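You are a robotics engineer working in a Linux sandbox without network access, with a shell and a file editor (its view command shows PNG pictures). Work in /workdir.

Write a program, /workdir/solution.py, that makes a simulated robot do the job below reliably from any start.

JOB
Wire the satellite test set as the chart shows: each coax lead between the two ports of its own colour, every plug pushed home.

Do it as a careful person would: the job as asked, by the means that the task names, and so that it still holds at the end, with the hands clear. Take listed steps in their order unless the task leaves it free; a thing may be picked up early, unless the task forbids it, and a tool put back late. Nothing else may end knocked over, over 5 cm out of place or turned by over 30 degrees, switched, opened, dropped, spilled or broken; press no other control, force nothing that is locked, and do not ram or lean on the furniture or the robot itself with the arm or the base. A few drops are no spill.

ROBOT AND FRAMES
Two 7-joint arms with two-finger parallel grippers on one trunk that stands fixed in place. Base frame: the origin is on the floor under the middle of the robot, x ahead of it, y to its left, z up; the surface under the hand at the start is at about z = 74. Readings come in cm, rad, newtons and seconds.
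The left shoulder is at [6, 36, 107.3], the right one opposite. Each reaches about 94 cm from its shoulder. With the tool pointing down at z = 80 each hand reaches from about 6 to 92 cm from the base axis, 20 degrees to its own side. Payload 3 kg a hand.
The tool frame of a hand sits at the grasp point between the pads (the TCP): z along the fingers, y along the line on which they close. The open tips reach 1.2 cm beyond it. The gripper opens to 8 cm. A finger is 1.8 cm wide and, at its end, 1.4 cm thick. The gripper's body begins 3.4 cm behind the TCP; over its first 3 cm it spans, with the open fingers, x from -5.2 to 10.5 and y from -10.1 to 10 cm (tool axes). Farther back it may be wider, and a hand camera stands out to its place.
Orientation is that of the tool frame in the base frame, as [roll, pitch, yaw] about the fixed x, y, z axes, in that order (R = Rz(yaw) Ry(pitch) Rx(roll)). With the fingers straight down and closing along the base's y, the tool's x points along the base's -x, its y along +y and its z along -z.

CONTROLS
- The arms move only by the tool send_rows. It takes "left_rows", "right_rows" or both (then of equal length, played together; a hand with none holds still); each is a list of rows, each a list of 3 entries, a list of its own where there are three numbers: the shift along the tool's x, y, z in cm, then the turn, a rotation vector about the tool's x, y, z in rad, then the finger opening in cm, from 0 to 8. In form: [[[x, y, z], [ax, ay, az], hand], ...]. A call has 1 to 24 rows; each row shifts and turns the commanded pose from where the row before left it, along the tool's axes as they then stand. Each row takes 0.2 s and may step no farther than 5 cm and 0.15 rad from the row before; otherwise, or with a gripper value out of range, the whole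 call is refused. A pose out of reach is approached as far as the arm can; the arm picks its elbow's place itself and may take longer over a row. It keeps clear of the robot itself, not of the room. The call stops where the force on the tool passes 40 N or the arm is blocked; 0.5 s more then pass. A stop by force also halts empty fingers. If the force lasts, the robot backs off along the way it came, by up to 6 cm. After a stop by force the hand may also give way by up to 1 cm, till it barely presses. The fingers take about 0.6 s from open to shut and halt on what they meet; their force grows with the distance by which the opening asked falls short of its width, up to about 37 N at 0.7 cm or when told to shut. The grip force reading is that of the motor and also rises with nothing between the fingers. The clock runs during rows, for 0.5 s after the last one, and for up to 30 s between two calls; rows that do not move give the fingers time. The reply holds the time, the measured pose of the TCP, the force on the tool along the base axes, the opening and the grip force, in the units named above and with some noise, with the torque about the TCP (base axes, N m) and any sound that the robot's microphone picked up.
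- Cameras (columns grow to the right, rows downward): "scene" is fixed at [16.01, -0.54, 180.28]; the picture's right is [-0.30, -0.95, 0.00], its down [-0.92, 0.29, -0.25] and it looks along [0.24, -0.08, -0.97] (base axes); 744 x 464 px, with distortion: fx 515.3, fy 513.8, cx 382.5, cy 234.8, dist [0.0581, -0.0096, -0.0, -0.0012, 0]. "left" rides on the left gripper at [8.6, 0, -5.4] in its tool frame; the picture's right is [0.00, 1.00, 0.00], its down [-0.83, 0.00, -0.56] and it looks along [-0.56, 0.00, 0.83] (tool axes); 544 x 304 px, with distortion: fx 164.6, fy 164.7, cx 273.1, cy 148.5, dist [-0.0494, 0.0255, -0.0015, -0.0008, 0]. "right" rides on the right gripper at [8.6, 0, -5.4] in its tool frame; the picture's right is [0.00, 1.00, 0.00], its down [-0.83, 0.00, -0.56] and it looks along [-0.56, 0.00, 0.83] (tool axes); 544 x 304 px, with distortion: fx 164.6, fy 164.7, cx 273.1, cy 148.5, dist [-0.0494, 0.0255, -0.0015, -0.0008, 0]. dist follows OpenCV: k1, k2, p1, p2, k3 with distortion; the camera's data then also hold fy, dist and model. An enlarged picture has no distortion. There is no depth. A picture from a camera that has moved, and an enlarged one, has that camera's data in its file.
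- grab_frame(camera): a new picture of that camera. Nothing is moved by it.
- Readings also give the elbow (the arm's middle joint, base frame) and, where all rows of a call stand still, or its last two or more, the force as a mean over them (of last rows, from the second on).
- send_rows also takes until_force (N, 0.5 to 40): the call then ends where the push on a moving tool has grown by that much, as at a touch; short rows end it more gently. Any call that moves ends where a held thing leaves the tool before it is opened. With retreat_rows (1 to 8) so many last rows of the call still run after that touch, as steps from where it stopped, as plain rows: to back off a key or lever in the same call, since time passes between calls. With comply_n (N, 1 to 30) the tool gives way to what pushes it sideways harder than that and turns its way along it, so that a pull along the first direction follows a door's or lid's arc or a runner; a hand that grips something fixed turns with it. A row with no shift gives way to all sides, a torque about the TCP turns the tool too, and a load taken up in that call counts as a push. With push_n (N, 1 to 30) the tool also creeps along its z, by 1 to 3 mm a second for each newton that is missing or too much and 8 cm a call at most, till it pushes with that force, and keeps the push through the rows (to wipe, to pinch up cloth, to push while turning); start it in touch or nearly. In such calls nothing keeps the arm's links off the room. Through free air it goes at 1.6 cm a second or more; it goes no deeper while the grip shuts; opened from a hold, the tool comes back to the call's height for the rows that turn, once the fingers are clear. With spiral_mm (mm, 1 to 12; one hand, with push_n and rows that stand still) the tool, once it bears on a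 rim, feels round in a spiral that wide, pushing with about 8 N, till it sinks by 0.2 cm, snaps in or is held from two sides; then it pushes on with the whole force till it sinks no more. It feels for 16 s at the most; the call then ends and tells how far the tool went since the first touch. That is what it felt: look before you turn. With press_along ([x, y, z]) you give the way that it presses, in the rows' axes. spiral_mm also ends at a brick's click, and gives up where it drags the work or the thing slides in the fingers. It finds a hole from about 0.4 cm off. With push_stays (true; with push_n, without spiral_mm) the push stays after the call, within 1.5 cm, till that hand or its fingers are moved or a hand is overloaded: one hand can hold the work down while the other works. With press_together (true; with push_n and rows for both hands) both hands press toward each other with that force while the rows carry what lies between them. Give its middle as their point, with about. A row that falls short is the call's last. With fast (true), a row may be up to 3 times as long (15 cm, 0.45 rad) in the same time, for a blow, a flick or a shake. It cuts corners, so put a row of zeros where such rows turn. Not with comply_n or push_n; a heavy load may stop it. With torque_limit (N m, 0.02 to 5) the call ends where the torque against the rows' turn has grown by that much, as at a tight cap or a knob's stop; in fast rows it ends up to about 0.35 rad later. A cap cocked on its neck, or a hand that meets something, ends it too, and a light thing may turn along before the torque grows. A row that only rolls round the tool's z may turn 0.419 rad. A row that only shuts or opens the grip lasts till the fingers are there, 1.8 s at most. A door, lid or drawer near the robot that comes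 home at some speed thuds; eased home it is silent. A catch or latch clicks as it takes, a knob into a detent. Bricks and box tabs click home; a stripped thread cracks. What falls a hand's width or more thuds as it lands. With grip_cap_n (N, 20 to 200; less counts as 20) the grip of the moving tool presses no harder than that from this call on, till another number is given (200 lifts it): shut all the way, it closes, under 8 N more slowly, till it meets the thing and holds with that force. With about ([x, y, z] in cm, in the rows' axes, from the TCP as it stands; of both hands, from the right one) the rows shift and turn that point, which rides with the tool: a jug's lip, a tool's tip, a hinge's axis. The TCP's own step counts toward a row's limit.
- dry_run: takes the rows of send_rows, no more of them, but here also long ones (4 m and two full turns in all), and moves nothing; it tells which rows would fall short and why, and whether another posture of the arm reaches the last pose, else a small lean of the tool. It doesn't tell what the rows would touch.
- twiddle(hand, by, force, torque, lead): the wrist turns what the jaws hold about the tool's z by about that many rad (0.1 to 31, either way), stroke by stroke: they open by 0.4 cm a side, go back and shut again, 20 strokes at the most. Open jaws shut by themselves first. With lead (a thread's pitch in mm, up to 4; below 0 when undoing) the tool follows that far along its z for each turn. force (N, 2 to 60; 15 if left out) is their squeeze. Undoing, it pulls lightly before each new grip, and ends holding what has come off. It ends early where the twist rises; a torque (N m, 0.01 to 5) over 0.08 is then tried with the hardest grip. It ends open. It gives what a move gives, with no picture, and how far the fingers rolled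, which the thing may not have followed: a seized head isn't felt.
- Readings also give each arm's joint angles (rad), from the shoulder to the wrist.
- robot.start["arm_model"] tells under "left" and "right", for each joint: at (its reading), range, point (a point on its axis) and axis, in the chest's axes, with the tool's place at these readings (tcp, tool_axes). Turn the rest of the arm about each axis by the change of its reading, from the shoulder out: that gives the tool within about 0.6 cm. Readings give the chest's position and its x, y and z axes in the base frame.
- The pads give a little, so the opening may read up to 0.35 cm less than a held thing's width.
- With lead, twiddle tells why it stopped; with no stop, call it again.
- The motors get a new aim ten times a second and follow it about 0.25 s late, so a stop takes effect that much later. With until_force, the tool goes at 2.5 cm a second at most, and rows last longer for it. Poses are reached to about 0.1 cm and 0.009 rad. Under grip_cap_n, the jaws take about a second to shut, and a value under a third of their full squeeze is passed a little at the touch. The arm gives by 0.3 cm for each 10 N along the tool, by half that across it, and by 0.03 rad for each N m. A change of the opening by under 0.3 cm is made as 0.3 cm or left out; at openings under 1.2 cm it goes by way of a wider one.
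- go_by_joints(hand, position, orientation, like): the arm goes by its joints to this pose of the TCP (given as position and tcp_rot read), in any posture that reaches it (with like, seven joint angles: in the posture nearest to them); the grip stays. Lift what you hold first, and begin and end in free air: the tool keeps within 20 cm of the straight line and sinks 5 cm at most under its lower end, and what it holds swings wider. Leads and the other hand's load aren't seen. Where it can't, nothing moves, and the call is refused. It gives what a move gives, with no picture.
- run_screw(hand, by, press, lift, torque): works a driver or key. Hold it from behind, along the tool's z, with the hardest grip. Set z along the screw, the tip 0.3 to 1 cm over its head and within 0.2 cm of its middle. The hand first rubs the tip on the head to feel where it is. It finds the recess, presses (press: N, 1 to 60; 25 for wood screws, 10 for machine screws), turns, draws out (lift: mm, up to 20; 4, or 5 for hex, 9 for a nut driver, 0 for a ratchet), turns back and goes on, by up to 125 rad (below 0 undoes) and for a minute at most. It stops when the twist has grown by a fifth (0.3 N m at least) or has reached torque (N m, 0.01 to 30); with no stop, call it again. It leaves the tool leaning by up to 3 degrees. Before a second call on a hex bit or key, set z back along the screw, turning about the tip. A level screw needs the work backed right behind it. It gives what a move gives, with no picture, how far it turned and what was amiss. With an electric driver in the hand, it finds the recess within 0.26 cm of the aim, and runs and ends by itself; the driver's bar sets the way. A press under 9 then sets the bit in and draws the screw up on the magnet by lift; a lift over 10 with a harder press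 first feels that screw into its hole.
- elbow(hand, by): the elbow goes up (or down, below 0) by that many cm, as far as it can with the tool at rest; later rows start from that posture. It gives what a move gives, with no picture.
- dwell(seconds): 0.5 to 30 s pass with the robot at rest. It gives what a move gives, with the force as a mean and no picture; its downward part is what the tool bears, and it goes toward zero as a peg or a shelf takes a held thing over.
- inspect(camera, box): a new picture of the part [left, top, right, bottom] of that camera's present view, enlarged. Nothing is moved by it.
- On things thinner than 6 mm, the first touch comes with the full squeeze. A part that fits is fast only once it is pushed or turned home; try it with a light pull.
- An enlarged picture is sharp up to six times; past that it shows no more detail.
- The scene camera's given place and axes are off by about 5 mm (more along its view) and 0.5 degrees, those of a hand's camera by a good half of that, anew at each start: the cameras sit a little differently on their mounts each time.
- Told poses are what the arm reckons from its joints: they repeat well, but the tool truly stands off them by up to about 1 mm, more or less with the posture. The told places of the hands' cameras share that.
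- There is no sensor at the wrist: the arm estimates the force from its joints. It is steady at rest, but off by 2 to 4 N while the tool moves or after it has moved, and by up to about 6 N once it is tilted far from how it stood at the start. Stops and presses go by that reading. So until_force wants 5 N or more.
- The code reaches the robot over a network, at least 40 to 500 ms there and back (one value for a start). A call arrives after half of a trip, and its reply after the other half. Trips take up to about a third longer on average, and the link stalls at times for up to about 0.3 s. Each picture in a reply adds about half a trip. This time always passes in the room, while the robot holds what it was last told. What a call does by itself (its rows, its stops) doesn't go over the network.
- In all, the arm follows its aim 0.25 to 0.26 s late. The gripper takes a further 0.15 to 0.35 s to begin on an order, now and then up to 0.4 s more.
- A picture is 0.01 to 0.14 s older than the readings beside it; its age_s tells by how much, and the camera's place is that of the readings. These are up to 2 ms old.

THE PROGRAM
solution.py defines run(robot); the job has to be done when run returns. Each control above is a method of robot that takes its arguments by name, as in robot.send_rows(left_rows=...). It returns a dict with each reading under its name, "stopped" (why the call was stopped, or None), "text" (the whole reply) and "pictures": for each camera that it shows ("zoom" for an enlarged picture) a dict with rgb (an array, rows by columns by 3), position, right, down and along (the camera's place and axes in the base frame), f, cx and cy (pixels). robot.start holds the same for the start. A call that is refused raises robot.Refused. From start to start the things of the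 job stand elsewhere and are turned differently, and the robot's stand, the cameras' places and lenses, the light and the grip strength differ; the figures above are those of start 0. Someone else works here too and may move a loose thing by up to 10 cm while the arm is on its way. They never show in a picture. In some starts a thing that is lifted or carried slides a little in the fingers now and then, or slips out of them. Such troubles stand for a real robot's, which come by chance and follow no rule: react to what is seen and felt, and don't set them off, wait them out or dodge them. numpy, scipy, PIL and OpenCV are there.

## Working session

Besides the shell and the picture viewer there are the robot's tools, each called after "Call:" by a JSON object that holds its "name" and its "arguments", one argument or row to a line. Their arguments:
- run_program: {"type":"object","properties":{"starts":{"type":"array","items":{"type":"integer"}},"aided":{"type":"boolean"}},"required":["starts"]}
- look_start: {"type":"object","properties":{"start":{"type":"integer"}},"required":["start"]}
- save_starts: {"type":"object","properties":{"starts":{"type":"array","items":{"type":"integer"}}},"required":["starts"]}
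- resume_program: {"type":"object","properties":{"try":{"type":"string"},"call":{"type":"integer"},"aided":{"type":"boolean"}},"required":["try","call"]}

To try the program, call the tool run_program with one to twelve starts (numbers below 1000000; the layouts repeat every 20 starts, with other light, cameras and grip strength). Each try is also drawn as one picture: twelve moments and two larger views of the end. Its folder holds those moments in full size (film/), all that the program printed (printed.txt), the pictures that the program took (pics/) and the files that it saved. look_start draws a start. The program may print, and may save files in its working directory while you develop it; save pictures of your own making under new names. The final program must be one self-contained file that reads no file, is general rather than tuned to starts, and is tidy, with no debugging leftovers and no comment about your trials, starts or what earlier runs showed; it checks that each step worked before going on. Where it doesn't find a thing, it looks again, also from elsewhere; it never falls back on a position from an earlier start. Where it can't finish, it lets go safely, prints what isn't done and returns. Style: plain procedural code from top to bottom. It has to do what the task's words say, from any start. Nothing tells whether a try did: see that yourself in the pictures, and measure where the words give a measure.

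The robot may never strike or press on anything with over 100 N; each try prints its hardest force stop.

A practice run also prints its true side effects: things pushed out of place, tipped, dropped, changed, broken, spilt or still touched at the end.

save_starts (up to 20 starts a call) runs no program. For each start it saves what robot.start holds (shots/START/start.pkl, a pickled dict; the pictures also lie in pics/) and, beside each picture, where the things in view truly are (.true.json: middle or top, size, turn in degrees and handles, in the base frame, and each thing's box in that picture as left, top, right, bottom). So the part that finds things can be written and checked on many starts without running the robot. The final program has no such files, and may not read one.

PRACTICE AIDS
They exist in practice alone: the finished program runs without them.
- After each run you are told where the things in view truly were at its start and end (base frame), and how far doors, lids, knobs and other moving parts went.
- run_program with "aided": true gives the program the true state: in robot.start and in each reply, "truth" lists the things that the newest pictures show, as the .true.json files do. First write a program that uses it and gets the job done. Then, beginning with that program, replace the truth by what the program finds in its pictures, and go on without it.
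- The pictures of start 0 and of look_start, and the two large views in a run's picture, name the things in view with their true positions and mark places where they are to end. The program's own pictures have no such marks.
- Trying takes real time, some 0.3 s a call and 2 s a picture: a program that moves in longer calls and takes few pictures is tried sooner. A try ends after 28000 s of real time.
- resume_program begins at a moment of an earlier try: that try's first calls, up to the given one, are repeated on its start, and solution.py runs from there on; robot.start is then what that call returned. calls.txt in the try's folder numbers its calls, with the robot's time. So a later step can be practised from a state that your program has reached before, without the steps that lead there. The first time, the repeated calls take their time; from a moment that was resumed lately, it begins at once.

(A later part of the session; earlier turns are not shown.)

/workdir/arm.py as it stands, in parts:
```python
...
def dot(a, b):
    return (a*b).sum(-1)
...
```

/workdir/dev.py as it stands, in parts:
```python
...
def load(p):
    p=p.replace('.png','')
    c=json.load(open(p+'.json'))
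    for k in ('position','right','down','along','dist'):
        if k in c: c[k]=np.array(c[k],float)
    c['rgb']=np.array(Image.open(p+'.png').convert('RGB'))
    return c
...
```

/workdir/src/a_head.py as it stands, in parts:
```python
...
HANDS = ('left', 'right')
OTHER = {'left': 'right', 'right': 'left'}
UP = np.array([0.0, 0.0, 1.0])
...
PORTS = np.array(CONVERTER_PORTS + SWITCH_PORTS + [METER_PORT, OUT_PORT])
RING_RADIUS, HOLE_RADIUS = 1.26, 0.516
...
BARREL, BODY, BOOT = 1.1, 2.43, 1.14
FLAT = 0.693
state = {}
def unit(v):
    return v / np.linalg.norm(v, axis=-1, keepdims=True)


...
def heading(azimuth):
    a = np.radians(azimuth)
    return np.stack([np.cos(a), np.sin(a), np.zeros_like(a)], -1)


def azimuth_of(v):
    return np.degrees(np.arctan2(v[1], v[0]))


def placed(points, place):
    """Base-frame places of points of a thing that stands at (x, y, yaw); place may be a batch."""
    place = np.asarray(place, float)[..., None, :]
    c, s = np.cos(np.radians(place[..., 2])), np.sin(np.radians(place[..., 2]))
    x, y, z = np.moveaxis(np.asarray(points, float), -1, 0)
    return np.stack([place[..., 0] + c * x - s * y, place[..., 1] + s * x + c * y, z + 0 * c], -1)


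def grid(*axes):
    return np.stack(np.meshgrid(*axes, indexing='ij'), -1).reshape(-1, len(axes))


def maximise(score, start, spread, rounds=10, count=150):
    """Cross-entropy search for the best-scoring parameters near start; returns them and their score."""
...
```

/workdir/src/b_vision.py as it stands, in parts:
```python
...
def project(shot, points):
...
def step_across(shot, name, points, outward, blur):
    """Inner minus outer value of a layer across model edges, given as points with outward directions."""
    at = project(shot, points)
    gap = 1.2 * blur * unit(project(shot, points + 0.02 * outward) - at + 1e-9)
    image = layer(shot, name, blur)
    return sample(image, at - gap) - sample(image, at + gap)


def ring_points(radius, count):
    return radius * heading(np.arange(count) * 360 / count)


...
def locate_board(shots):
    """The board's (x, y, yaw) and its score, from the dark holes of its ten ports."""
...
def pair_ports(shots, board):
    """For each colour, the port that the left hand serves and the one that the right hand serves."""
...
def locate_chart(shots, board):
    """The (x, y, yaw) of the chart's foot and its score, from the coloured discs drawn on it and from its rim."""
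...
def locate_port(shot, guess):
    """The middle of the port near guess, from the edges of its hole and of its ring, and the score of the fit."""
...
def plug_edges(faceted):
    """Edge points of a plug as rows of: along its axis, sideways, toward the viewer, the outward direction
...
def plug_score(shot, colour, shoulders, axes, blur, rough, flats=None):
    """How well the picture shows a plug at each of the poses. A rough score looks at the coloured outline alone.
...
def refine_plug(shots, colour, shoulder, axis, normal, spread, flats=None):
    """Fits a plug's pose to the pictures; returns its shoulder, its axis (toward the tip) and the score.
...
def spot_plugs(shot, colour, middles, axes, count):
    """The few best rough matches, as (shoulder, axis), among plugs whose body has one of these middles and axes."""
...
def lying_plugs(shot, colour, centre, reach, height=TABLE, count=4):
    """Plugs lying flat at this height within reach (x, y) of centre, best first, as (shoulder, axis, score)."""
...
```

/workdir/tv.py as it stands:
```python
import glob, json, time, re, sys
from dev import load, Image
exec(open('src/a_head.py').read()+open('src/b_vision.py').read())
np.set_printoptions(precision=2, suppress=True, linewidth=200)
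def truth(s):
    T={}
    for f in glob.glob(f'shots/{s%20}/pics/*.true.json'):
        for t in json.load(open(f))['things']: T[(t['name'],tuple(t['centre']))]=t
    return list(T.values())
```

```bash
cd /workdir; python - <<'E'
from PIL import Image
import numpy as np, pickle
ims=[]
for s,h in ((0,'left'),(3,'right'),(7,'left'),(12,'right'),(15,'left'),(19,'left')):
    ims.append(np.array(Image.open(f'shots/{s}/pics/000_{h}.png').convert('RGB').crop((120,180,424,290)).resize((547,198),Image.BICUBIC)))
Image.fromarray(np.vstack([np.hstack(ims[i:i+2]) for i in (0,2,4)])).save('v/a.png')
for s in (0,1,5,9):
    d=pickle.load(open(f'shots/{s}/start.pkl','rb')); print(d['chest position'],d['left_position'],d['left_tcp_rot'],d['right_position'],d['left_gripper_width'],[round(d['pictures']['left'][k],1) for k in ('f','cx','cy')])
print(d.keys())
E
```

```text
[-0.02, -0.01, 107.31] [65.43, 19.46, 107.29] [3.142, 0.0, -3.141] [56.08, -28.26, 106.91] 7.99 [164.6, 273.1, 148.5]
[0.0, 0.01, 107.3] [50.26, 46.17, 102.52] [3.142, 0.0, -3.142] [40.87, -3.48, 104.87] 8.0 [164.6, 273.1, 148.5]
[0.0, 0.01, 107.31] [45.41, 26.47, 105.54] [3.142, 0.0, -3.142] [54.7, -10.57, 102.79] 8.01 [164.6, 273.1, 148.5]
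[0.01, 0.01, 107.31] [56.84, 39.58, 103.7] [3.141, 0.0, -3.142] [48.25, -5.17, 104.35] 8.01 [164.6, 273.1, 148.5]
dict_keys(['stopped', 'text', 't', 'left_position', 'left_tcp_rot', 'left_wrist_force', 'left_ft_torque', 'left_gripper_width', 'left_finger_force', 'left_joint angles', 'left_elbow', 'right_position', 'right_tcp_rot', 'right_wrist_force', 'right_ft_torque', 'right_gripper_width', 'right_finger_force', 'right_joint angles', 'right_elbow', 'chest position', 'chest axes', 'pictures', 'arm_model'])
```

View /workdir/v/a.png

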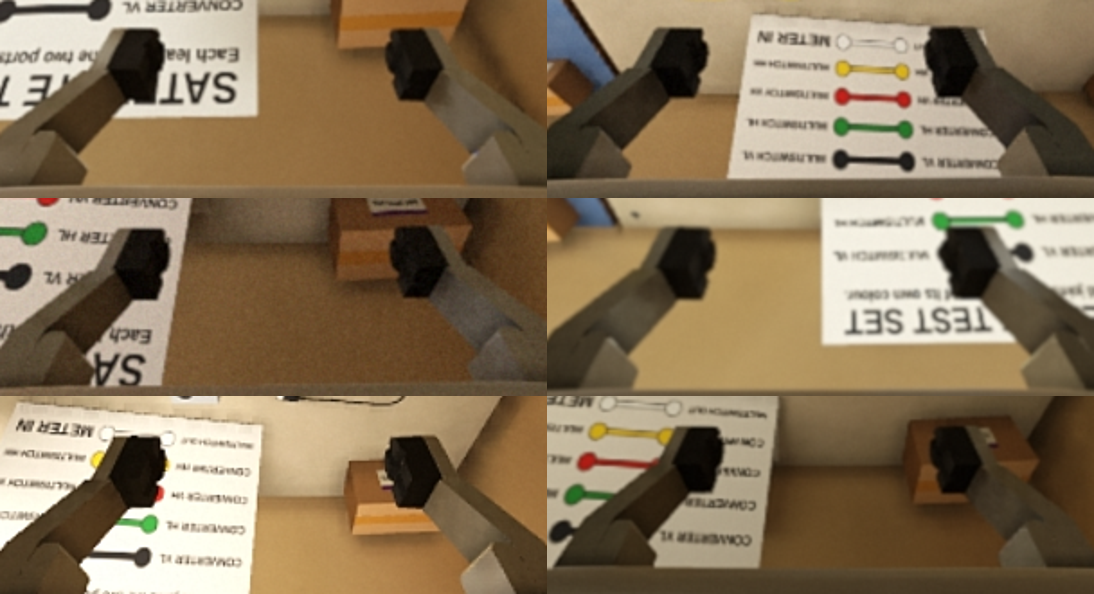

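```bash
cd /workdir; cat > t7.py <<'E'
exec(open('tv.py').read())
import pickle
def pad_edges(w,d):
    y0,y1,zt,xb=d
    rows=[(0.9,y,zt,0,0,1) for y in np.linspace(0.25,0.85,5)]+[(xb,y,-0.6,-1,0,0) for y in np.linspace(0.2,0.8,5)]
    rows+=[(0.9,y1,z,0,1,0) for z in np.linspace(-0.4,1.0,5)]+[(x,y1,-0.6,0,1,0) for x in np.linspace(-0.7,0.6,3)]+[(-0.9,y0,z,0,-1,0) for z in np.linspace(-0.4,1.0,6)]
    rows=np.array(rows)+[0,w/2,0,0,0,0]
    return np.vstack([rows,rows*[1,-1,1,1,-1,1]])
D=[]
for s in range(20):
    d=pickle.load(open(f'shots/{s}/start.pkl','rb'))
    for h in HANDS:
        c=dict(d['pictures'][h]); c={k:(np.array(v) if isinstance(v,list) else v) for k,v in c.items()}
        D.append((c,np.array(d[h+'_position']),Rotation.from_euler('xyz',d[h+'_tcp_rot']).as_matrix(),d[h+'_gripper_width']))
def sc(k,x,d,blur):
    c,p,R,w=D[k]; E=pad_edges(w,d)
    st=step_across(c,'dark',p+(E[:,:3]-x[:,None])@R.T,E[:,3:]@R.T,blur)
    return (st/(abs(st)+1.0)).mean(1)
d=np.array([0.05,1.0,1.2,-0.9])
for it in range(3):
    X=[];Q=[]
    for k in range(40):
        x=np.zeros(3)
        for blur,sp in ((1.5,0.25),(0.7,0.06)): x,q=maximise(lambda x:sc(k,x,d,blur),x,[sp]*3)
        X.append(x);Q.append(q)
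    X=np.array(X); print(d,'mean',X.mean(0),'sd',X.std(0),'q',np.mean(Q).round(3),np.min(Q).round(3))
    X0=X-X.mean(0)
    d,q=maximise(lambda ds:np.array([np.mean([sc(k,X0[k][None],dd,0.7)[0] for k in range(0,40)]) for dd in ds]),d,[.04]*4,6,35); print(q)
ims=[]
for k in (0,7,14,25):
    c,p,R,w=D[k]; uv=project(c,p+(pad_edges(w,d)[:,:3]-X[k])@R.T)
    im=cv2.resize(c['rgb'],None,fx=5,fy=5,interpolation=cv2.INTER_CUBIC)
    for u in uv: cv2.circle(im,tuple(((u+.5)*5-.5).round().astype(int)),1,(0,255,255),-1)
    ims.append(im[940:1230,880:1860][:,np.r_[0:250,730:980]])
Image.fromarray(np.vstack([np.hstack(ims[:2]),np.hstack(ims[2:])])).save('v/a.png')
print(X[:2])
E
python t7.py
```

```text
[ 0.05  1.    1.2  -0.9 ] mean [ 0.09  0.06 -0.23] sd [0.32 0.17 0.27] q 0.356 0.32
0.41741657
[ 0.11  0.9   0.94 -0.64] mean [ 0.06  0.05 -0.09] sd [0.32 0.17 0.26] q 0.471 0.44
0.42316514
[ 0.1   0.91  0.94 -0.6 ] mean [ 0.05  0.05 -0.07] sd [0.32 0.17 0.26] q 0.46 0.431
0.42359394
[[ 0.01  0.07 -0.11]
 [-0.2  -0.07 -0.06]]
```

View /workdir/v/a.png

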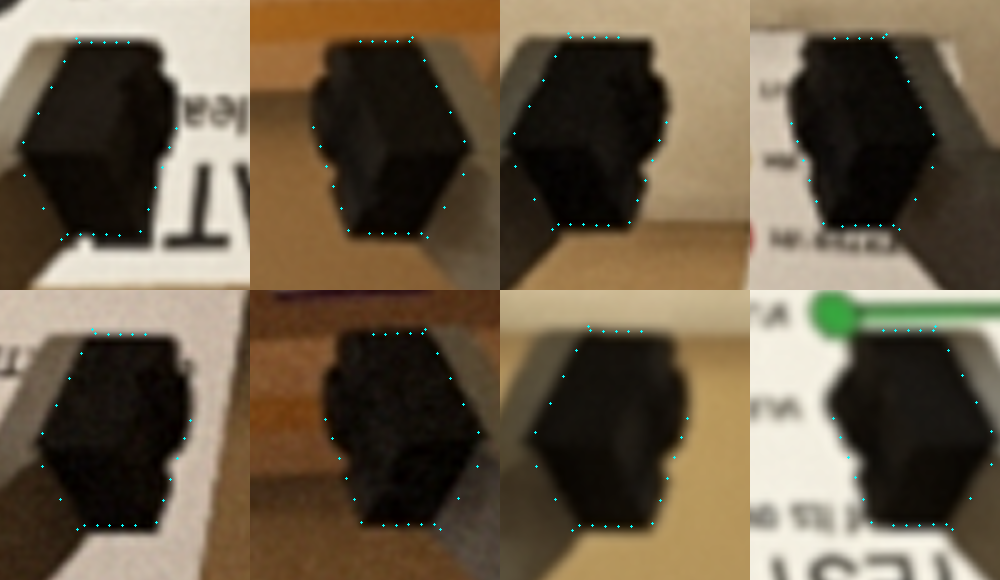

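```bash
cd /workdir; cat >> src/b_vision.py <<'E'
def camera_offset(shot, hand):
    """How far the hand's camera sits off its given place (tool axes), from the outline of the finger pads."""
    rows = [(0.9, y, 0.94, 0, 0, 1) for y in np.linspace(0.2, 0.75, 5)]
    rows += [(-0.6, y, -0.6, -1, 0, 0) for y in np.linspace(0.2, 0.7, 5)]
    rows += [(0.9, 0.91, z, 0, 1, 0) for z in np.linspace(-0.4, 0.8, 5)]
    rows += [(x, 0.91, -0.6, 0, 1, 0) for x in (-0.3, 0.15, 0.6)]
    rows += [(-0.9, 0.1, z, 0, -1, 0) for z in np.linspace(-0.2, 1.0, 6)]
    rows = np.array(rows) + [-0.05, opening(hand) / 2, 0.07, 0, 0, 0]
    rows = np.vstack([rows, rows * [1, -1, 1, 1, -1, 1]])
    p, R = pose(hand)

    def score(offsets, blur):
        step = step_across(shot, 'dark', p + (rows[:, :3] - offsets[:, None]) @ R.T, rows[:, 3:] @ R.T, blur)
        return (step / (abs(step) + 1)).mean(1)

    best = np.zeros(3)
    for blur, spread in ((1.5, 0.3), (0.7, 0.06)):
        best, quality = maximise(lambda x: score(x, blur), best, [spread] * 3)
    return best if quality > 0.3 else np.zeros(3)


E
cat > src/c_arm.py <<'E'
# ---------------------------------------------------------------- the arms and the room they have

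SHOULDER = np.array([6.0, -36.0, 107.3])
UPPER_ARM, ELBOW_OFFSET, FOREARM, WRIST_OFFSET, TOOL_LENGTH = 31.6, 8.25, 38.4, 8.8, 20.7
JOINT_RANGE = np.array([[-2.86, 2.86], [-1.72, 1.72], [-2.86, 2.86], [0.11, 3.03], [-2.86, 2.86], [-0.57, 3.12], [-3.64, 2.07]])
LINK_RADII = np.array([7.5, 7.5, 7.5, 7.5, 7.0, 7.0, 6.5, 6.0, 6.0, 6.0, 6.0, 5.5])

# The gripper in its tool frame: corners of the palm, of the block on its back and of the camera; and balls round them.
HAND_POINTS = np.vstack([grid([-2, 2], np.linspace(-10.1, 10.1, 11), [-3.45, -9.5]), grid([-5.2], [-1.6, 1.6], [-4.5, -8.1]),
                         [(x, y, z) for x, z in ((9.1, -4.8), (9.85, -5.8), (10.6, -6.8), (8.8, -8.1), (7.2, -6.1), (5, -9))
                          for y in (-1.25, 1.25)]])
HAND_BALLS = np.array([(0, y, -6.3) for y in (-7.5, -3.7, 0, 3.7, 7.5)] + [(8.9, 0, -6.4), (0, 0, -0.8)])
BALL_RADII = np.r_[LINK_RADII, [3.8] * 5, 2.3, 3.0]


def pose(hand):
    readings = state['readings']
    return np.array(readings[hand + '_position'], float), Rotation.from_euler('xyz', readings[hand + '_tcp_rot']).as_matrix()


def joints(hand):
    return np.array(state['readings'][hand + '_joint angles'], float)


def opening(hand):
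    return state['readings'][hand + '_gripper_width']


def leaning(azimuth, tilt):
    """The tool's axes with its camera side toward azimuth and the hand leant that way by tilt from upright."""
    h, c, s = heading(azimuth), np.cos(np.radians(tilt)), np.sin(np.radians(tilt))
    x, z = c * h - s * UP, -c * UP - s * h
    return np.column_stack([x, np.cross(z, x), z])


def turn_onto(a, b):
    """The smallest rotation that takes direction a to direction b."""
    return Rotation.align_vectors([b], [a])[0].as_matrix()


def turned(a, b, angle):
    c, s = np.cos(angle)[..., None], np.sin(angle)[..., None]
    return c * a + s * b, c * b - s * a


def mirror(hand):
    return np.array([1.0, -1.0 if hand == 'left' else 1.0, 1.0])


def chain(hand, q):
    """For rows of joint angles: the tool's places and axes, and the middles of the balls that cover the arm."""
    q = np.atleast_2d(q)
    ex, ey, ez = [np.tile(e, (len(q), 1)) for e in np.eye(3)]
    n1, a2 = turned(ex, ey, q[:, 0])
    a3, n2 = turned(ez, n1, q[:, 1])
    n3, a4 = turned(n2, a2, q[:, 2])
    a5, n5 = turned(a3, n3, q[:, 3])
    m5, a6 = turned(n5, a4, q[:, 4])
    z, x6 = turned(a5, m5, q[:, 5])
    x, y = turned(x6, a6, q[:, 6])
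    top = SHOULDER + UPPER_ARM * a3
    elbow = top + ELBOW_OFFSET * n3
    root = elbow - ELBOW_OFFSET * n5
    wrist = root + FOREARM * a5
    flange = wrist - WRIST_OFFSET * x6
    m = mirror(hand)
    p, R = (flange + TOOL_LENGTH * z) * m, np.stack([x * m, y * m * m[1], z * m], -1)
    links = np.stack([top, (top + SHOULDER) / 2, elbow + 4 * a4, elbow - 4 * a4, root, root + 12 * a5, root + 24 * a5 + 3 * a6,
                      wrist - 8 * a5 + 6 * a6, wrist + 7.5 * a6, wrist, flange - 2 * z, flange + 6 * z], 1) * m
    return p, R, np.concatenate([links, p[:, None] + HAND_BALLS @ R.transpose(0, 2, 1)], 1)


def postures(hand, p, R):
    """Joint angles, sampled over the last joint's range, that put the tool at this pose."""
    m = mirror(hand)
    x, y, z = R[:, 0] * m, R[:, 1] * m * m[1], R[:, 2] * m
    q7 = np.linspace(*JOINT_RANGE[6], 240)
    x6, a6 = turned(x, y, -q7)
    span = p * m - TOOL_LENGTH * z + WRIST_OFFSET * x6 - SHOULDER
    l1, l2 = np.hypot(UPPER_ARM, ELBOW_OFFSET), np.hypot(FOREARM, ELBOW_OFFSET)
    found = []
    with np.errstate(invalid='ignore', divide='ignore'):
        q4 = (np.arctan(ELBOW_OFFSET / UPPER_ARM) + np.arctan(ELBOW_OFFSET / FOREARM)
              + np.arccos((dot(span, span) - l1 ** 2 - l2 ** 2) / (2 * l1 * l2)))
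        along = UPPER_ARM * np.cos(q4) + ELBOW_OFFSET * np.sin(q4) + FOREARM
        across = ELBOW_OFFSET * np.cos(q4) - UPPER_ARM * np.sin(q4) - ELBOW_OFFSET
        dz, dx = span @ z, dot(span, x6)
        for flip in (1, -1):
            q6 = (np.arctan2(-dx, dz) + flip * np.arccos(along / np.hypot(dx, dz)) + 1) % (2 * np.pi) - 1
            a5, m5 = turned(z, x6, -q6)
            n5 = (span - along[:, None] * a5) / across[:, None]
            a4 = np.cross(a5, n5)
            a3, n3 = turned(a5, n5, -q4)
            q5 = np.arctan2(dot(m5, a4), dot(m5, n5))
            for lean in (1, -1):
                q1 = np.arctan2(lean * a3[:, 1], lean * a3[:, 0])
                a2 = np.column_stack([-np.sin(q1), np.cos(q1), 0 * q1])
                q3 = np.arctan2(dot(a2, n3), dot(a2, a4))
                found.append(np.column_stack([q1, lean * np.arccos(a3[:, 2]), q3, q4, q5, q6, q7]))
        q = np.vstack(found)
        return q[((q > JOINT_RANGE[:, 0]) & (q < JOINT_RANGE[:, 1])).all(1)]


def local(points, place):
    """Base-frame points in the frame of a thing that stands at (x, y, yaw)."""
    return (points - [place[0], place[1], 0]) @ np.column_stack([heading(place[2]), heading(place[2] + 90), UP])


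def box_distance(points, low, high):
    beyond = np.maximum(low - points, points - high)
    return np.linalg.norm(np.maximum(beyond, 0), axis=-1) + np.minimum(beyond.max(-1), 0)


def clearance(points):
    """The distance of each point from the test set, the plugs in it, the chart and the side wall."""
    on_board, on_chart = local(points, state['board']), local(points, state['chart'])
    lean = np.radians(CHART_LEAN)
    off_face = (on_chart[..., 2] - TABLE) * np.sin(lean) - on_chart[..., 0] * np.cos(lean)
    gaps = [box_distance(on_board, np.array(low), np.array(high)) for low, high in BOARD_BOXES]
    gaps += [box_distance(points, port - 0.7, port + [0.7, 0.7, 3.6]) for port in state['home'].values()]
    gaps.append(np.maximum(off_face, box_distance(on_chart, np.array([0, -21, 0]), np.array([19.3, 21, 100.5]))) - 0.5)
    gaps.append(WALL_FROM_BOARD - on_board[..., 1])
    return np.min(gaps, 0)


def shortfall(gaps, wanted):
    """A cost that starts where the least of the gaps falls under what is wanted and turns steep at a touch."""
    least = gaps.reshape(len(gaps), -1).min(1)
    return np.maximum(0, 1 - least / wanted) ** 2 * 2 + np.maximum(0, -least) * 30


def crowding(hand, q, with_other=True):
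    """The cost of how near each posture brings the arm to things, to the trunk and to the other arm."""
    p, R, balls = chain(hand, q)
    links = balls[:, :len(LINK_RADII)]
    cost = shortfall(clearance(p[:, None] + HAND_POINTS @ R.transpose(0, 2, 1)), 2.0)
    cost += shortfall(np.minimum(clearance(links), links[..., 2] - TABLE) - LINK_RADII, 4.0)
    cost += shortfall(box_distance(balls[:, 5:], np.array([-30, -45, 0]), np.array([15, 45, 118])) - BALL_RADII[5:], 3.0)
    if with_other:
        others = chain(OTHER[hand], joints(OTHER[hand]))[2][0]
        gaps = np.linalg.norm(balls[:, :, None] - others, axis=-1) - BALL_RADII[:, None] - BALL_RADII
        cost += shortfall(gaps - 1.0, 4.0)
    return cost


def strain(q):
    """The cost of each posture for being near the joints' ends, twisted or stretched."""
    room = np.minimum(q - JOINT_RANGE[:, 0], JOINT_RANGE[:, 1] - q)
    return (12 * (np.maximum(0, 0.4 - room) ** 2).sum(1) + 0.1 * (q[:, 2] ** 2 + q[:, 4] ** 2)
            + 5 * np.maximum(0, 0.8 - q[:, 3]) ** 2)


def best_posture(hand, p, R, near=None, with_other=False):
    """The easiest posture for this pose, if wanted close to another one, and its cost."""
    q = postures(hand, p, R)
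    if not len(q):
        return None, np.inf
    cost = strain(q) + crowding(hand, q, with_other) + (0 if near is None else 0.2 * ((q - near) ** 2).sum(1))
    return q[cost.argmin()], cost.min()


# ---------------------------------------------------------------- moving and looking

class Setback(Exception):
    """A step did not work out; the job goes on from what the hands then hold."""


def take_readings(reply):
    state['readings'].update(reply)
    return reply


def move(robot, hand, p=None, R=None, width=None, step=4.5, **limits):
    """Moves the tool along a straight line; what is not given stays as it is."""
    p0, R0 = pose(hand)
    p, R = p0 if p is None else p, R0 if R is None else R
    if width is not None:
        state['width'][hand] = width
    turn = Rotation.from_matrix(R0.T @ R).as_rotvec()
    count = int(np.ceil(max(np.linalg.norm(p - p0) / step, np.linalg.norm(turn) / 0.14, 1)))
    rows = [[((p - p0) @ R0 @ Rotation.from_rotvec(turn * i / count).as_matrix() / count).tolist(),
             (turn / count).tolist(), state['width'][hand]] for i in range(count)]
    for i in range(0, count, 24):
        reply = take_readings(robot.send_rows(**{hand + '_rows': rows[i:i + 24]}, **limits))
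        if reply['stopped']:
            break
    return reply


def reach(robot, hand, p=None, R=None, width=None, step=4.5):
    """A straight move through free air that has to arrive."""
    reply = move(robot, hand, p, R, width, step)
    if p is not None and np.linalg.norm(pose(hand)[0] - p) > 0.6:
        raise Setback(f"the {hand} hand was held up ({reply['stopped']})")


def travel(robot, hand, p, R, near=None):
    """Takes the tool to a pose by its joints, in a posture that is easy there and has a clear way."""
    start, q = joints(hand), postures(hand, p, R)
    if not len(q):
        raise Setback(f'the {hand} hand cannot reach {p.round(1)}')
    cost = strain(q) + crowding(hand, q) + 0.1 * ((q - start) ** 2).sum(1)
    cost += 0 if near is None else 0.4 * ((q - near) ** 2).sum(1)
    order = np.argsort(cost)[:90:2]
    q, cost = q[order], cost[order]
    way = (start + np.linspace(0.08, 0.92, 12)[:, None, None] * (q - start)).reshape(-1, 7)
    places = chain(hand, way)[0]
    risk = crowding(hand, way) + shortfall(np.minimum(clearance(places), places[:, 2] - TABLE), 4.0)
    if all(state['grip'].values()):
        risk += shortfall(LEAD_SPAN - np.linalg.norm(places - pose(OTHER[hand])[0], axis=1), 0.5)
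    cost += risk.reshape(12, -1).max(0)
    for i in np.argsort(cost)[:12:4]:
        if cost[i] > 40:
            break
        try:
            take_readings(robot.go_by_joints(hand=hand, position=p.tolist(), like=q[i].tolist(),
                                             orientation=Rotation.from_matrix(R).as_euler('xyz').tolist()))
        except robot.Refused:
            continue
        if np.linalg.norm(pose(hand)[0] - p) < 0.6:
            return
        break
    raise Setback(f'the {hand} hand has no clear way to {p.round(1)}')


def as_shot(hand, picture):
    """A picture of a hand's camera with its data as arrays and its place corrected."""
    shot = {key: np.array(value) if isinstance(value, (list, tuple)) else value for key, value in picture.items()}
    shot['position'] = shot['position'] + pose(hand)[1] @ state['offset'][hand]
    return shot


def camera_now(hand):
    p, R = pose(hand)
    mount = state['mount'][hand]
    return dict(mount, position=p + R @ mount['position'], **{key: R @ mount[key] for key in ('right', 'down', 'along')})


def look(robot, hand):
    return as_shot(hand, robot.grab_frame(camera=hand)['pictures'][hand])


def look_closely(robot, hand, middle, radius):
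    """An enlarged picture that covers a ball of this radius."""
    camera = camera_now(hand)
    height, width = camera['rgb'].shape[:2]
    pixels = project(camera, middle + radius * np.vstack([np.eye(3), -np.eye(3)]) @ [camera[k] for k in ('right', 'down', 'along')])
    size = np.array([width, height]) * np.clip((np.ptp(pixels, axis=0) / [width, height]).max(), 1 / 6, 1)
    low = np.clip((pixels.min(0) + pixels.max(0) - size) / 2, 0, [width, height] - size)
    return as_shot(hand, robot.inspect(camera=hand, box=[int(v) for v in (*low, *(low + size))])['pictures']['zoom'])


def calibrate(robot):
    for hand in HANDS:
        state['offset'][hand] = np.zeros(3)
        state['offset'][hand] = camera_offset(as_shot(hand, robot.start['pictures'][hand]), hand)
        shot, (p, R) = as_shot(hand, robot.start['pictures'][hand]), pose(hand)
        state['mount'][hand] = dict(shot, position=(shot['position'] - p) @ R,
                                    **{key: shot[key] @ R for key in ('right', 'down', 'along')})


E
```

```text
(no output)
```

```bash
cd /workdir; cat > src/d_task.py <<'E'
# ---------------------------------------------------------------- the steps of the job

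LEAD_SPAN = 33.0        # the hands that hold the two ends of a lead stay within this distance
HANG_HEIGHT = 124.0     # of the hand that holds a hanging lead
HANG_DROP = 31.0        # from that hand down to the free plug
PICK_TILT, TAKE_TILT = -50.0, 45.0
HOVER = 6.0             # of a plug's shoulder over its port while both are measured
SIDE = {'left': 1, 'right': -1}
LEANS = {'left': np.arange(70, 201, 5.0), 'right': np.arange(160, 291, 5.0)}


def nominal_grip(angle, behind, beside):
    """A held plug in tool axes: its shoulder and axis, for a tool that leans by angle when the plug points down."""
    R = leaning(0.0, angle)
    return np.array([-beside, 0, -behind]) @ R, -UP @ R


PICK_GRIP = nominal_grip(90 + PICK_TILT, 2.0, 0.85)
TAKE_GRIP = nominal_grip(TAKE_TILT, 2.0, 0.8)


def over_port(port, grip, lean, height):
    """The tool's pose that holds the plug upright with its shoulder this high over the port."""
    shoulder, axis = grip
    R = leaning(lean, np.degrees(np.arctan2(axis[0], axis[2])))
    R = turn_onto(R @ axis, -UP) @ R
    return port + height * UP - R @ shoulder, R


def plan_insertion(hand, port, grip, preferred=None):
    """The side to which the hand best leans at this port, the arm's posture there and the cost."""
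    preferred = (120 if hand == 'left' else 225) if preferred is None else preferred
    plans = []
    for lean in LEANS[hand]:
        p, R = over_port(port, grip, lean, 0)
        if clearance(p + HAND_POINTS @ R.T).min() > 0:
            q, cost = best_posture(hand, p, R)
            plans.append((lean, q, cost + ((lean - preferred) / 40) ** 2))
    return min(plans, key=lambda plan: plan[2], default=(preferred, None, np.inf))


def holds_plug(hand):
    return 1.1 < opening(hand) < 1.6


def check_grips():
    for hand in HANDS:
        if state['grip'][hand] and not holds_plug(hand):
            raise Setback(f'the {hand} hand lost its plug')


def park(robot, hand, shift=(0, 0)):
    """Takes the hand to where it is out of the way and sees its side of the table."""
    p = placed([(-7 + shift[0], SIDE[hand] * (27 + shift[1]), 106)], state['board'])[0]
    if np.linalg.norm(pose(hand)[0] - p) > 1:
        travel(robot, hand, p, leaning(180.0, -5))


def survey(robot):
    """Finds the board and the chart; returns the ports of each colour."""
    for x, left_y, right_y in ((46, 22, -20), (40, 36, -4), (55, 8, -32)):
        for hand, y in (('right', right_y), ('left', left_y))[::1 if right_y < -10 else -1]:
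            travel(robot, hand, np.array([x, y, 106.0]), leaning(180.0, -5))
        shots = [look(robot, hand) for hand in HANDS]
        board, quality = locate_board(shots)
        if quality > 0.25:
            state['board'], state['chart'] = board, locate_chart(shots, board)[0]
            pairs = pair_ports(shots, board)
            for colour in pairs:
                seen = {hand: lying_plugs(shot, colour, board[:2] + [0, SIDE[hand] * 32], (26, 14), count=2)
                        for hand, shot in zip(HANDS, shots)}
                state['side'][colour] = max(HANDS, key=lambda hand: sum(fit[2] for fit in seen[hand]))
            return pairs
    raise Setback('the test set was not found')


def distinct(fits, least, apart):
    kept = []
    for fit in fits:
        if fit[2] > least and all(np.linalg.norm(fit[0] - k[0] - BODY / 2 * (fit[1] - k[1])) > apart for k in kept):
            kept.append(fit)
    return kept


def find_loose_plugs(robot, colour):
    """Looks for the lead's plugs from one place after another."""
    first = state['side'][colour]
    for shift in ((0, 0), (8, -8), (-6, 6)):
        for hand in (first, OTHER[first]):
            park(robot, hand, shift)
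            shot = look(robot, hand)
            middle = placed([(0, SIDE[hand] * 24, 0)], state['board'])[0]
            for shoulder, _, _ in distinct(lying_plugs(shot, colour, middle[:2], (28, 28), count=6), 0.35, 5.5)[:3]:
                close = look_closely(robot, hand, shoulder, 7.0)
                plugs = distinct(lying_plugs(close, colour, shoulder[:2], (7, 7)), 0.45, 1.2)
                if plugs:
                    state['side'][colour] = hand
                    return plugs
            park(robot, hand)
    raise Setback('no plug of it was found')


def pick_pose(shoulder, axis, tilt, flipped):
    R = leaning(azimuth_of(axis) + 180 * flipped, tilt)
    if tilt == PICK_TILT:
        return shoulder - R @ PICK_GRIP[0], R
    lowest = 0.9 * abs(R[2, 0]) + 1.2 * abs(R[2, 2])
    return shoulder - BODY / 2 * axis + (lowest + 0.1 - FLAT) * UP, R


def pick(robot, colour):
    """Picks one of the lead's plugs up from where it lies; returns the hand that holds it."""
    plugs = find_loose_plugs(robot, colour)
    options = []
    for shoulder, axis, quality in plugs:
        neighbour = min([np.linalg.norm(np.cross(other[0] - shoulder, axis)) for other in plugs
                         if 0 < np.linalg.norm(other[0] - shoulder) < 6], default=9)
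        failed = sum(np.linalg.norm(place - shoulder) < 1.2 for place in state['failed picks'])
        for hand in HANDS:
            for tilt, flipped in ((PICK_TILT, 0), (-20, 0), (-20, 1)):
                q, cost = best_posture(hand, *pick_pose(shoulder, axis, tilt, flipped))
                cost += 6 * (tilt != PICK_TILT) + 4 * failed - 3 * quality
                options.append((cost, hand, shoulder, axis, tilt, flipped, np.clip(neighbour - 1.6, 2.0, 3.0), q))
    cost, hand, shoulder, axis, tilt, flipped, width, q = min(options, key=lambda option: option[0])
    state['failed picks'].append(shoulder)
    park(robot, OTHER[hand])
    p, R = pick_pose(shoulder, axis, tilt, flipped)
    travel(robot, hand, p + 7 * UP, R, q)
    close = look_closely(robot, hand, shoulder - axis, 4.0)
    fits = [fit for fit in lying_plugs(close, colour, (shoulder - axis)[:2], (1.6, 1.6), count=2) if fit[1] @ axis > 0.9]
    if not fits or fits[0][2] < 0.45:
        raise Setback('the plug is no longer where it was seen')
    p, R = pick_pose(*fits[0][:2], tilt, flipped)
    reach(robot, hand, p + 2 * UP, R, width)
    move(robot, hand, p, R, step=0.5, until_force=9)
    if pose(hand)[0][2] - p[2] > 0.35:
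        raise Setback('the fingers came down on something')
    move(robot, hand, width=0)
    if not holds_plug(hand):
        raise Setback('the fingers missed the plug')
    state['grip'][hand] = PICK_GRIP if tilt == PICK_TILT else ((fits[0][0] - p) @ R, fits[0][1] @ R)
    state['failed picks'].pop()
    reach(robot, hand, p + 14 * UP, R)
    check_grips()
    return hand


def hang_pose(holder, spot, lean):
    """The holding hand's pose that lets the free plug hang over this spot."""
    return np.array([spot[0], spot[1], HANG_HEIGHT]) + 4 * heading(lean), leaning(lean, 90 + PICK_TILT)


def plan_hang(holder, ports, plans):
    """Where the lead is to hang so that both arms are at ease."""
    taker = OTHER[holder]
    options = []
    for share, ahead in grid([0, 0.35, 0.7], [0, -7]):
        spot = ports[taker] + share * (ports[holder] - ports[taker]) + [ahead, 0, 0]
        spot[2] = HANG_HEIGHT - HANG_DROP
        cost = best_posture(holder, *hang_pose(holder, spot, plans[holder][0]), plans[holder][1])[1]
        cost += best_posture(taker, *over_port(spot, TAKE_GRIP, plans[taker][0], 0), plans[taker][1])[1]
        options.append((cost + share, spot))
    return min(options, key=lambda option: option[0])[1]


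def hanging_plug(robot, hand, colour, guess, radius):
    """The picture of the plug that hangs near guess, and the fit of its pose."""
    shot = look_closely(robot, hand, guess + 1.2 * UP, radius + 2.5)
    view = unit(guess - shot['position'])
    toward = unit(view * [1, 1, 0])
    across = np.cross(toward, UP)
    steps = np.arange(-radius, radius + 0.1, 0.2)
    rays = guess + 1.2 * UP + grid(steps, steps) @ [across, np.cross(across, view)] - shot['position']
    axes = unit(-UP + grid(np.arange(-0.6, 0.61, 0.15)) * across)
    fits = []
    for scale in 1 + np.linspace(-1, 1, 3) * radius / 2 / np.linalg.norm(guess - shot['position']):
        for shoulder, axis in spot_plugs(shot, colour, shot['position'] + scale * rays, axes, 2):
            fits.append(refine_plug([shot], colour, shoulder, axis, toward, [0.3, 0.15, radius / 5, 5, 6]))
    return shot, max(fits, key=lambda fit: fit[2])


def take_hanging_plug(robot, holder, colour, ports, plans):
    """Lifts the lead till it hangs free, and takes its lower plug with the other hand."""
    taker = OTHER[holder]
    lean, q, _ = plans[taker]
    spot = plan_hang(holder, ports, plans)
    p, R = pose(holder)
    if p[2] < HANG_HEIGHT - 8:
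        travel(robot, holder, np.array([p[0], p[1], HANG_HEIGHT - 4]), R)
        check_grips()
    travel(robot, holder, *hang_pose(holder, spot, plans[holder][0]), plans[holder][1])
    check_grips()
    p, R = over_port(spot, TAKE_GRIP, lean, 0)
    travel(robot, taker, p + 9 * heading(lean) + 3 * UP, R, q)
    move(robot, taker, width=6)
    check_grips()
    first, (shoulder, axis, quality) = hanging_plug(robot, taker, colour, spot, 6.0)
    if quality < 0.4:
        raise Setback('the hanging plug was not seen')
    p, R = over_port(shoulder, TAKE_GRIP, lean, 0)
    reach(robot, taker, p + 4.5 * heading(lean), R)
    second, (shoulder, axis, quality) = hanging_plug(robot, taker, colour, shoulder, 2.0)
    if quality < 0.4:
        raise Setback('the hanging plug was not seen again')
    middle = shoulder - 1.6 * axis
    p, R = over_port(middle - 1.6 * UP, TAKE_GRIP, lean, 0)
    reach(robot, taker, p, R, 4, step=1.0)
    move(robot, taker, width=0)
    if not holds_plug(taker):
        raise Setback('the fingers missed the hanging plug')
    state['grip'][taker] = TAKE_GRIP


def measure_grip(robot, hand, colour):
    """Fits the held plug in the hand's own picture; returns its shoulder and axis in tool axes."""
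    p, R = pose(hand)
    shoulder, axis = p + R @ state['grip'][hand][0], R @ state['grip'][hand][1]
    shot = look_closely(robot, hand, shoulder - 1.5 * axis, 3.0)
    normal = np.cross(axis, R[:, 1])
    tries = grid(np.arange(-1.5, 1.6, 0.1), np.arange(-0.9, 1, 0.3), np.radians(np.arange(-24, 25, 8.0)))
    axes = np.cos(tries[:, 2:]) * axis + np.sin(tries[:, 2:]) * normal
    shoulders = shoulder + tries[:, :2] @ [axis, normal] + 1.6 * (axes - axis)
    i = plug_score(shot, colour, shoulders, axes, 3.0, False, R[:, 1]).argmax()
    shoulder, axis, quality = refine_plug([shot], colour, shoulders[i], axes[i], normal, [0.1, 0.06, 0.3, 1.5, 7], R[:, 1])
    if quality < 0.3:
        raise Setback(f'the plug in the {hand} hand was not seen')
    state['grip'][hand] = (shoulder - p) @ R, axis @ R
    return state['grip'][hand]


def shoulder_of(hand):
    p, R = pose(hand)
    return p + R @ state['grip'][hand][0]


def push_home(robot, hand, port, lean):
    """Lowers the plug into the port and pushes; tells how that went: 'home', 'missed' or 'stuck'."""
    grip = state['grip'][hand]
    move(robot, hand, *over_port(port, grip, lean, BARREL + 0.5))
    move(robot, hand, *over_port(port, grip, lean, 0.55), step=0.25, until_force=9)
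    if shoulder_of(hand)[2] - port[2] > BARREL - 0.25:
        return 'missed'
    p, R = pose(hand)
    reply = move(robot, hand, p - (shoulder_of(hand)[2] - port[2] + 1.1) * UP, step=0.2, until_force=30)
    return 'home' if 'snap' in str(reply.get('heard')) else 'stuck'


def insert(robot, hand, colour, port, plan):
    """Measures the plug and its port, and pushes the plug home."""
    lean, q, _ = plan
    for ahead, aside in ((0, 0), (0, 0), (0.15, 0), (-0.15, 0)):
        grip = measure_grip(robot, hand, colour)
        lean, q, cost = plan_insertion(hand, port, grip, lean)
        if cost > 20:
            raise Setback(f'the plug sits badly in the {hand} hand')
        travel(robot, hand, *over_port(port, grip, lean, HOVER), q)
        found, quality = locate_port(look_closely(robot, hand, port, 2.0), port)
        if quality < 0.2:
            raise Setback('its port is hidden')
        result = push_home(robot, hand, found + ahead * heading(lean) + aside * heading(lean + 90), lean)
        if result == 'home':
            state['home'][colour, hand] = port
            return
        move(robot, hand, pose(hand)[0] + 4 * UP)
        check_grips()
    raise Setback('the plug does not go into its port')


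def let_go(robot, hand):
    """Opens the fingers and draws the hand back and up."""
    move(robot, hand, width=2.4)
    state['grip'][hand] = None
    p, R = pose(hand)
    move(robot, hand, p - 3.5 * R[:, 2], step=1.5)
    move(robot, hand, p - 6 * R[:, 2] + 8 * UP)


def wire(robot, colour, ports):
    holder = pick(robot, colour)
    taker = OTHER[holder]
    plans = {holder: plan_insertion(holder, ports[holder], PICK_GRIP), taker: plan_insertion(taker, ports[taker], TAKE_GRIP)}
    take_hanging_plug(robot, holder, colour, ports, plans)
    lean, q, _ = plans[holder]
    p, R = over_port(ports[holder], PICK_GRIP, lean, 20)
    travel(robot, holder, p, R, q)
    check_grips()
    for hand in (taker, holder):
        insert(robot, hand, colour, ports[hand], plans[hand])
        let_go(robot, hand)
        park(robot, hand)


def run(robot):
    state.clear()
    state.update({'readings': dict(robot.start), 'offset': {}, 'mount': {}, 'home': {}, 'side': {}, 'failed picks': [],
                  'grip': dict.fromkeys(HANDS), 'width': dict.fromkeys(HANDS, 8.0),
                  'board': np.array([300.0, 0, 0]), 'chart': np.array([300.0, 0, 0])})
    calibrate(robot)
    pairs = survey(robot)
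    for colour, ports in pairs.items():
        wire(robot, colour, ports)
E
cat > src/z_debug.py <<'E'


# ---- development instrumentation
import time as _time, pickle as _pickle, sys as _sys
np.set_printoptions(precision=2, suppress=True, linewidth=220)
_n = {'call': 0, 'pic': 0, 'truth': None, 't0': _time.time()}
def _log(*a):
    print(f"[{_n['call']} {state['readings']['t']:.0f}s]", *a, flush=True)
class _Robot:
    def __init__(s, r): s.r = r; s.start = r.start; s.Refused = r.Refused
    def __getattr__(s, k):
        def f(**kw):
            try: out = getattr(s.r, k)(**kw)
            except s.r.Refused as e:
                _log('REFUSED', k, str(e)[:200]); raise
            _n['call'] += 1
            if out.get('truth'): _n['truth'] = out['truth']
            if out.get('stopped') or out.get('heard'):
                h = 'left' if 'left_rows' in kw or kw.get('hand') == 'left' else 'right'
                _log('   ', k, h, str(out.get('stopped'))[:70], 'heard', out.get('heard'), 'F', out.get(h + '_wrist_force'))
            if k == 'go_by_joints':
                dq = np.abs(np.array(out[kw['hand'] + '_joint angles']) - kw['like']).max()
                if dq > 0.1: _log('    posture differs', dq)
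            for h in HANDS:
                if state['grip'][h] and h + '_gripper_width' in out and abs(out[h + '_gripper_width'] - opening(h)) > 0.05 and state['width'][h] == 0:
                    _log('    WIDTH', h, opening(h), '->', out[h + '_gripper_width'], 'in', k, kw.get('hand'))
            return out
        return f
def _true(colour, near):
    T = _n['truth']
    if not T: return ''
    T = T['things'] if isinstance(T, dict) else T
    c = [t for t in T if t['name'] == colour + ' coax plug']
    if not c: return 'no truth'
    t = min(c, key=lambda t: np.linalg.norm(np.array(t['centre']) - near))
    return f"err {near - t['centre']} true tilt {t['tilt']} yaw {t['yaw']}"
def _overlay(shot, pts, name):
    im = shot['rgb'].copy()
    for u in project(shot, pts.reshape(-1, 3)): cv2.circle(im, tuple(int(v) for v in np.clip(u.round(), -9, 999)), 1, (0, 255, 255), -1)
    cv2.imwrite(f"o_{_n['call']:03d}_{name}.png", im[..., ::-1])
def _plugpts(shot, s, a, flats=None):
    e = plug_edges(flats is not None); side = unit(np.cross(a, s - shot['position'])) if flats is None else flats
    near = np.cross(a, side); near *= np.sign(near @ (shot['position'] - s))
    return s + e[:, :3] @ np.array([a, side, near])
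def _wrap(name, after):
    f = globals()[name]
    def g(*a, **k):
        r = f(*a, **k); after(r, *a, **k); return r
    globals()[name] = g
def _keep(r, *a, **k): _n['shot'] = r
def _save(kind, **d):
    shot = {k: v for k, v in _n['shot'].items() if isinstance(k, str)}
    _pickle.dump(dict(d, shot=shot, truth=_n['truth'], poses={h: pose(h) for h in HANDS}), open(f"d_{_n['call']:03d}_{kind}.pkl", 'wb'))
_wrap('look_closely', _keep); _wrap('look', _keep)
_q = {}
_wrap('refine_plug', lambda r, *a, **k: _q.update(q=r[2]))
_wrap('calibrate', lambda r, *a: _log('offset', state['offset']))
_wrap('survey', lambda r, *a: _log('board', state['board'], 'chart', state['chart'], state['side']))
_wrap('find_loose_plugs', lambda r, robot, c: _log('found', c, [(f[0], round(azimuth_of(f[1])), round(f[2], 2)) for f in r]))
_wrap('pick', lambda r, robot, c: _log('picked', c, r, pose(r)[0], opening(r)))
def _tilt(a): return f"tilt {np.degrees(np.arccos(-a[2])):.1f} az {azimuth_of(a):.0f}"
def _hang(r, robot, hand, colour, guess, radius):
    s, a, q = r[1]; _overlay(r[0], _plugpts(r[0], s, a), 'hang'); _save('hang', colour=colour, hand=hand, guess=guess, radius=radius, fit=r[1])
    _log('hang', colour, s, 'off', s - guess, _tilt(a), 'q', round(q, 2), _true(colour, s - 1.235 * a))
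_wrap('hanging_plug', _hang)
def _grip(r, robot, hand, colour):
    p, R = pose(hand); s, a = p + R @ r[0], R @ r[1]
    _overlay(_n['shot'], _plugpts(_n['shot'], s, a, R[:, 1]), 'grip'); _save('grip', colour=colour, hand=hand, grip=r)
    ang = np.degrees(np.arctan2(r[1][0], r[1][2])); v = leaning(0.0, ang) @ r[0]
    _log('grip', hand, f"angle {ang:.1f} side {np.degrees(r[1][1]):.1f} behind {-v[2]:.2f} beside {-v[0]:.2f} y {v[1]:.2f} q {_q['q']:.2f}", _tilt(a), _true(colour, s - 1.235 * a))
_wrap('measure_grip', _grip)
def _port(r, shot, guess):
    _overlay(shot, np.vstack([r[0] + ring_points(HOLE_RADIUS, 12), r[0] + ring_points(RING_RADIUS, 24) - 0.05 * UP]), 'port'); _save('port', guess=guess, fit=r)
    _log('port', r[0], 'off', r[0] - guess, 'q', round(float(r[1]), 2))
_wrap('locate_port', _port)
_wrap('push_home', lambda r, robot, hand, port, lean: _log('push', hand, r.upper(), 'lean', lean, 'shoulder-port', shoulder_of(hand) - port))
_run = run
def run(robot):
    try: _run(_Robot(robot))
    except Setback as e: _log('END', e)
    _log('real', round(_time.time() - _n['t0']))
E
cat > mk.sh <<'E'
#!/bin/bash
cd /workdir; cat src/a_head.py src/b_vision.py src/c_arm.py src/d_task.py src/z_debug.py $@ > solution.py; python -c "import solution"
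E
chmod +x mk.sh; ./mk.sh; cat > t8.py <<'E'
import time
from solution import *
state.update(home={},readings={})
for b,c in (((51.9,-9.95,0),(68.5,-3.9,3)),((46.8,9.8,0),(65.1,7,-6)),((56.8,-10,0),(76,-20,-11))):
  state['board']=np.array(b,float); state['chart']=np.array(c,float); P=placed(PORTS,b); state['home']={}
  for col,(i,j) in dict(red=(1,4),black=(3,5),yellow=(0,6),green=(2,7),white=(8,9)).items():
    t=time.time(); holder='left' if col in ('red','black','green') else 'right'
    ports={'left':P[i],'right':P[j]}
    pl={h:plan_insertion(h,ports[h],PICK_GRIP if h==holder else TAKE_GRIP) for h in HANDS}
    print(col,[(h[0],v[0],round(v[2],1),v[1]) for h,v in pl.items()],plan_hang(holder,ports,pl),round(time.time()-t,1))
    state['home'][col,0]=P[i]; state['home'][col,1]=P[j]
E
python t8.py
```

```text
red [('l', np.float64(110.0), np.float64(0.4), array([ 0.49,  0.47,  0.15,  2.17,  1.84,  0.32, -2.37])), ('r', np.float64(220.0), np.float64(1.2), array([ 0.83,  0.57, -0.39,  2.16,  2.45,  0.46, -2.49]))] [ 59.7 -12.1  93. ] 0.8
black [('l', np.float64(105.0), np.float64(0.3), array([-0.06,  0.7 ,  0.66,  2.03,  1.09,  0.15, -1.99])), ('r', np.float64(220.0), np.float64(1.1), array([ 0.67,  0.53, -0.29,  2.2 ,  2.41,  0.47, -2.56]))] [ 59.7 -15.7  93. ] 1.1
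yellow [('l', np.float64(110.0), np.float64(0.5), array([ 0.67,  0.41, -0.02,  2.27,  2.09,  0.47, -2.56])), ('r', np.float64(240.0), np.float64(0.2), array([-0.77,  0.88,  0.87,  2.4 , -0.17, -0.17, -1.08]))] [49.57  1.3  93.  ] 2.1
green [('l', np.float64(105.0), np.float64(0.4), array([-0.06,  0.65,  0.69,  2.1 ,  1.33,  0.13, -2.18])), ('r', np.float64(240.0), np.float64(0.2), array([-0.97,  0.99,  0.94,  2.42, -0.2 , -0.15, -1.23]))] [ 59.7 -22.9  93. ] 2.4
white [('l', np.float64(120.0), np.float64(1.0), array([ 1.3 ,  0.61, -0.36,  2.06,  2.6 ,  0.34, -2.52])), ('r', np.float64(240.0), np.float64(0.2), array([-0.93,  0.86,  0.9 ,  2.54, -0.22, -0.2 , -1.13]))] [ 43.9 -11.5  93. ] 2.4
red [('l', np.float64(115.0), np.float64(0.3), array([-0.98,  0.71,  0.83,  2.7 , -0.82, -0.26, -0.63])), ('r', np.float64(220.0), np.float64(1.2), array([-0.3 ,  1.1 ,  0.98,  1.99, -2.44,  0.55,  1.66]))] [54.6   7.65 93.  ] 1.0
black [('l', np.float64(105.0), np.float64(0.3), array([-1.01,  0.82,  1.06,  2.5 ,  0.01,  0.08, -1.49])), ('r', np.float64(220.0), np.float64(1.3), array([-0.42,  1.11,  1.01,  2.06, -2.49,  0.55,  1.64]))] [54.6   4.05 93.  ] 1.5
yellow [('l', np.float64(110.0), np.float64(0.4), array([-0.14,  0.19,  0.35,  2.67,  1.82,  0.61, -2.76])), ('r', np.float64(250.0), np.float64(0.5), array([-0.23,  0.86,  0.75,  2.28, -0.15, -0.26, -0.87]))] [44.47 21.05 93.  ] 2.1
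green [('l', np.float64(105.0), np.float64(0.3), array([-1.07,  0.79,  1.12,  2.61,  0.19,  0.02, -1.63])), ('r', np.float64(235.0), np.float64(0.6), array([ 0.86,  0.55, -0.26,  2.16,  2.35,  0.46, -2.54]))] [54.6  -3.15 93.  ] 2.2
white [('l', np.float64(120.0), np.float64(0.9), array([ 1.38,  0.31, -0.66,  2.66,  2.55,  0.66, -2.73])), ('r', np.float64(235.0), np.float64(0.6), array([ 1.05,  0.51, -0.37,  2.24,  2.33,  0.41, -2.45]))] [38.8   8.25 93.  ] 2.7
red [('l', np.float64(120.0), np.float64(0.3), array([-0.08,  0.74,  0.49,  2.22, -0.61, -0.3 , -0.2 ])), ('r', np.float64(220.0), np.float64(1.1), array([ 0.68,  0.64, -0.27,  2.  ,  2.33,  0.4 , -2.42]))] [ 64.6  -12.15  93.  ] 1.0
black [('l', np.float64(105.0), np.float64(0.2), array([-0.06,  0.78,  0.61,  1.91,  0.83,  0.2 , -1.78])), ('r', np.float64(220.0), np.float64(1.1), array([ 0.52,  0.6 , -0.17,  2.04,  2.29,  0.4 , -2.49]))] [ 64.6  -15.75  93.  ] 1.3
yellow [('l', np.float64(110.0), np.float64(0.4), array([ 0.44,  0.49,  0.17,  2.14,  1.93,  0.4 , -2.49])), ('r', np.float64(230.0), np.float64(0.1), array([-0.61,  0.87,  0.75,  2.27, -0.18, -0.24, -0.87]))] [54.47  1.25 93.  ] 1.9
green [('l', np.float64(105.0), np.float64(0.3), array([-0.07,  0.73,  0.66,  2.01,  1.  ,  0.16, -1.92])), ('r', np.float64(235.0), np.float64(0.1), array([-0.86,  1.01,  0.91,  2.28, -0.16, -0.16, -1.16]))] [ 64.6  -22.95  93.  ] 1.8
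white [('l', np.float64(120.0), np.float64(0.7), array([ 1.32,  0.69, -0.45,  1.98,  2.41,  0.39, -2.3 ])), ('r', np.float64(235.0), np.float64(0.1), array([-0.83,  0.87,  0.85,  2.4 , -0.2 , -0.19, -1.04]))] [ 48.8  -11.55  93.  ] 2.1
```

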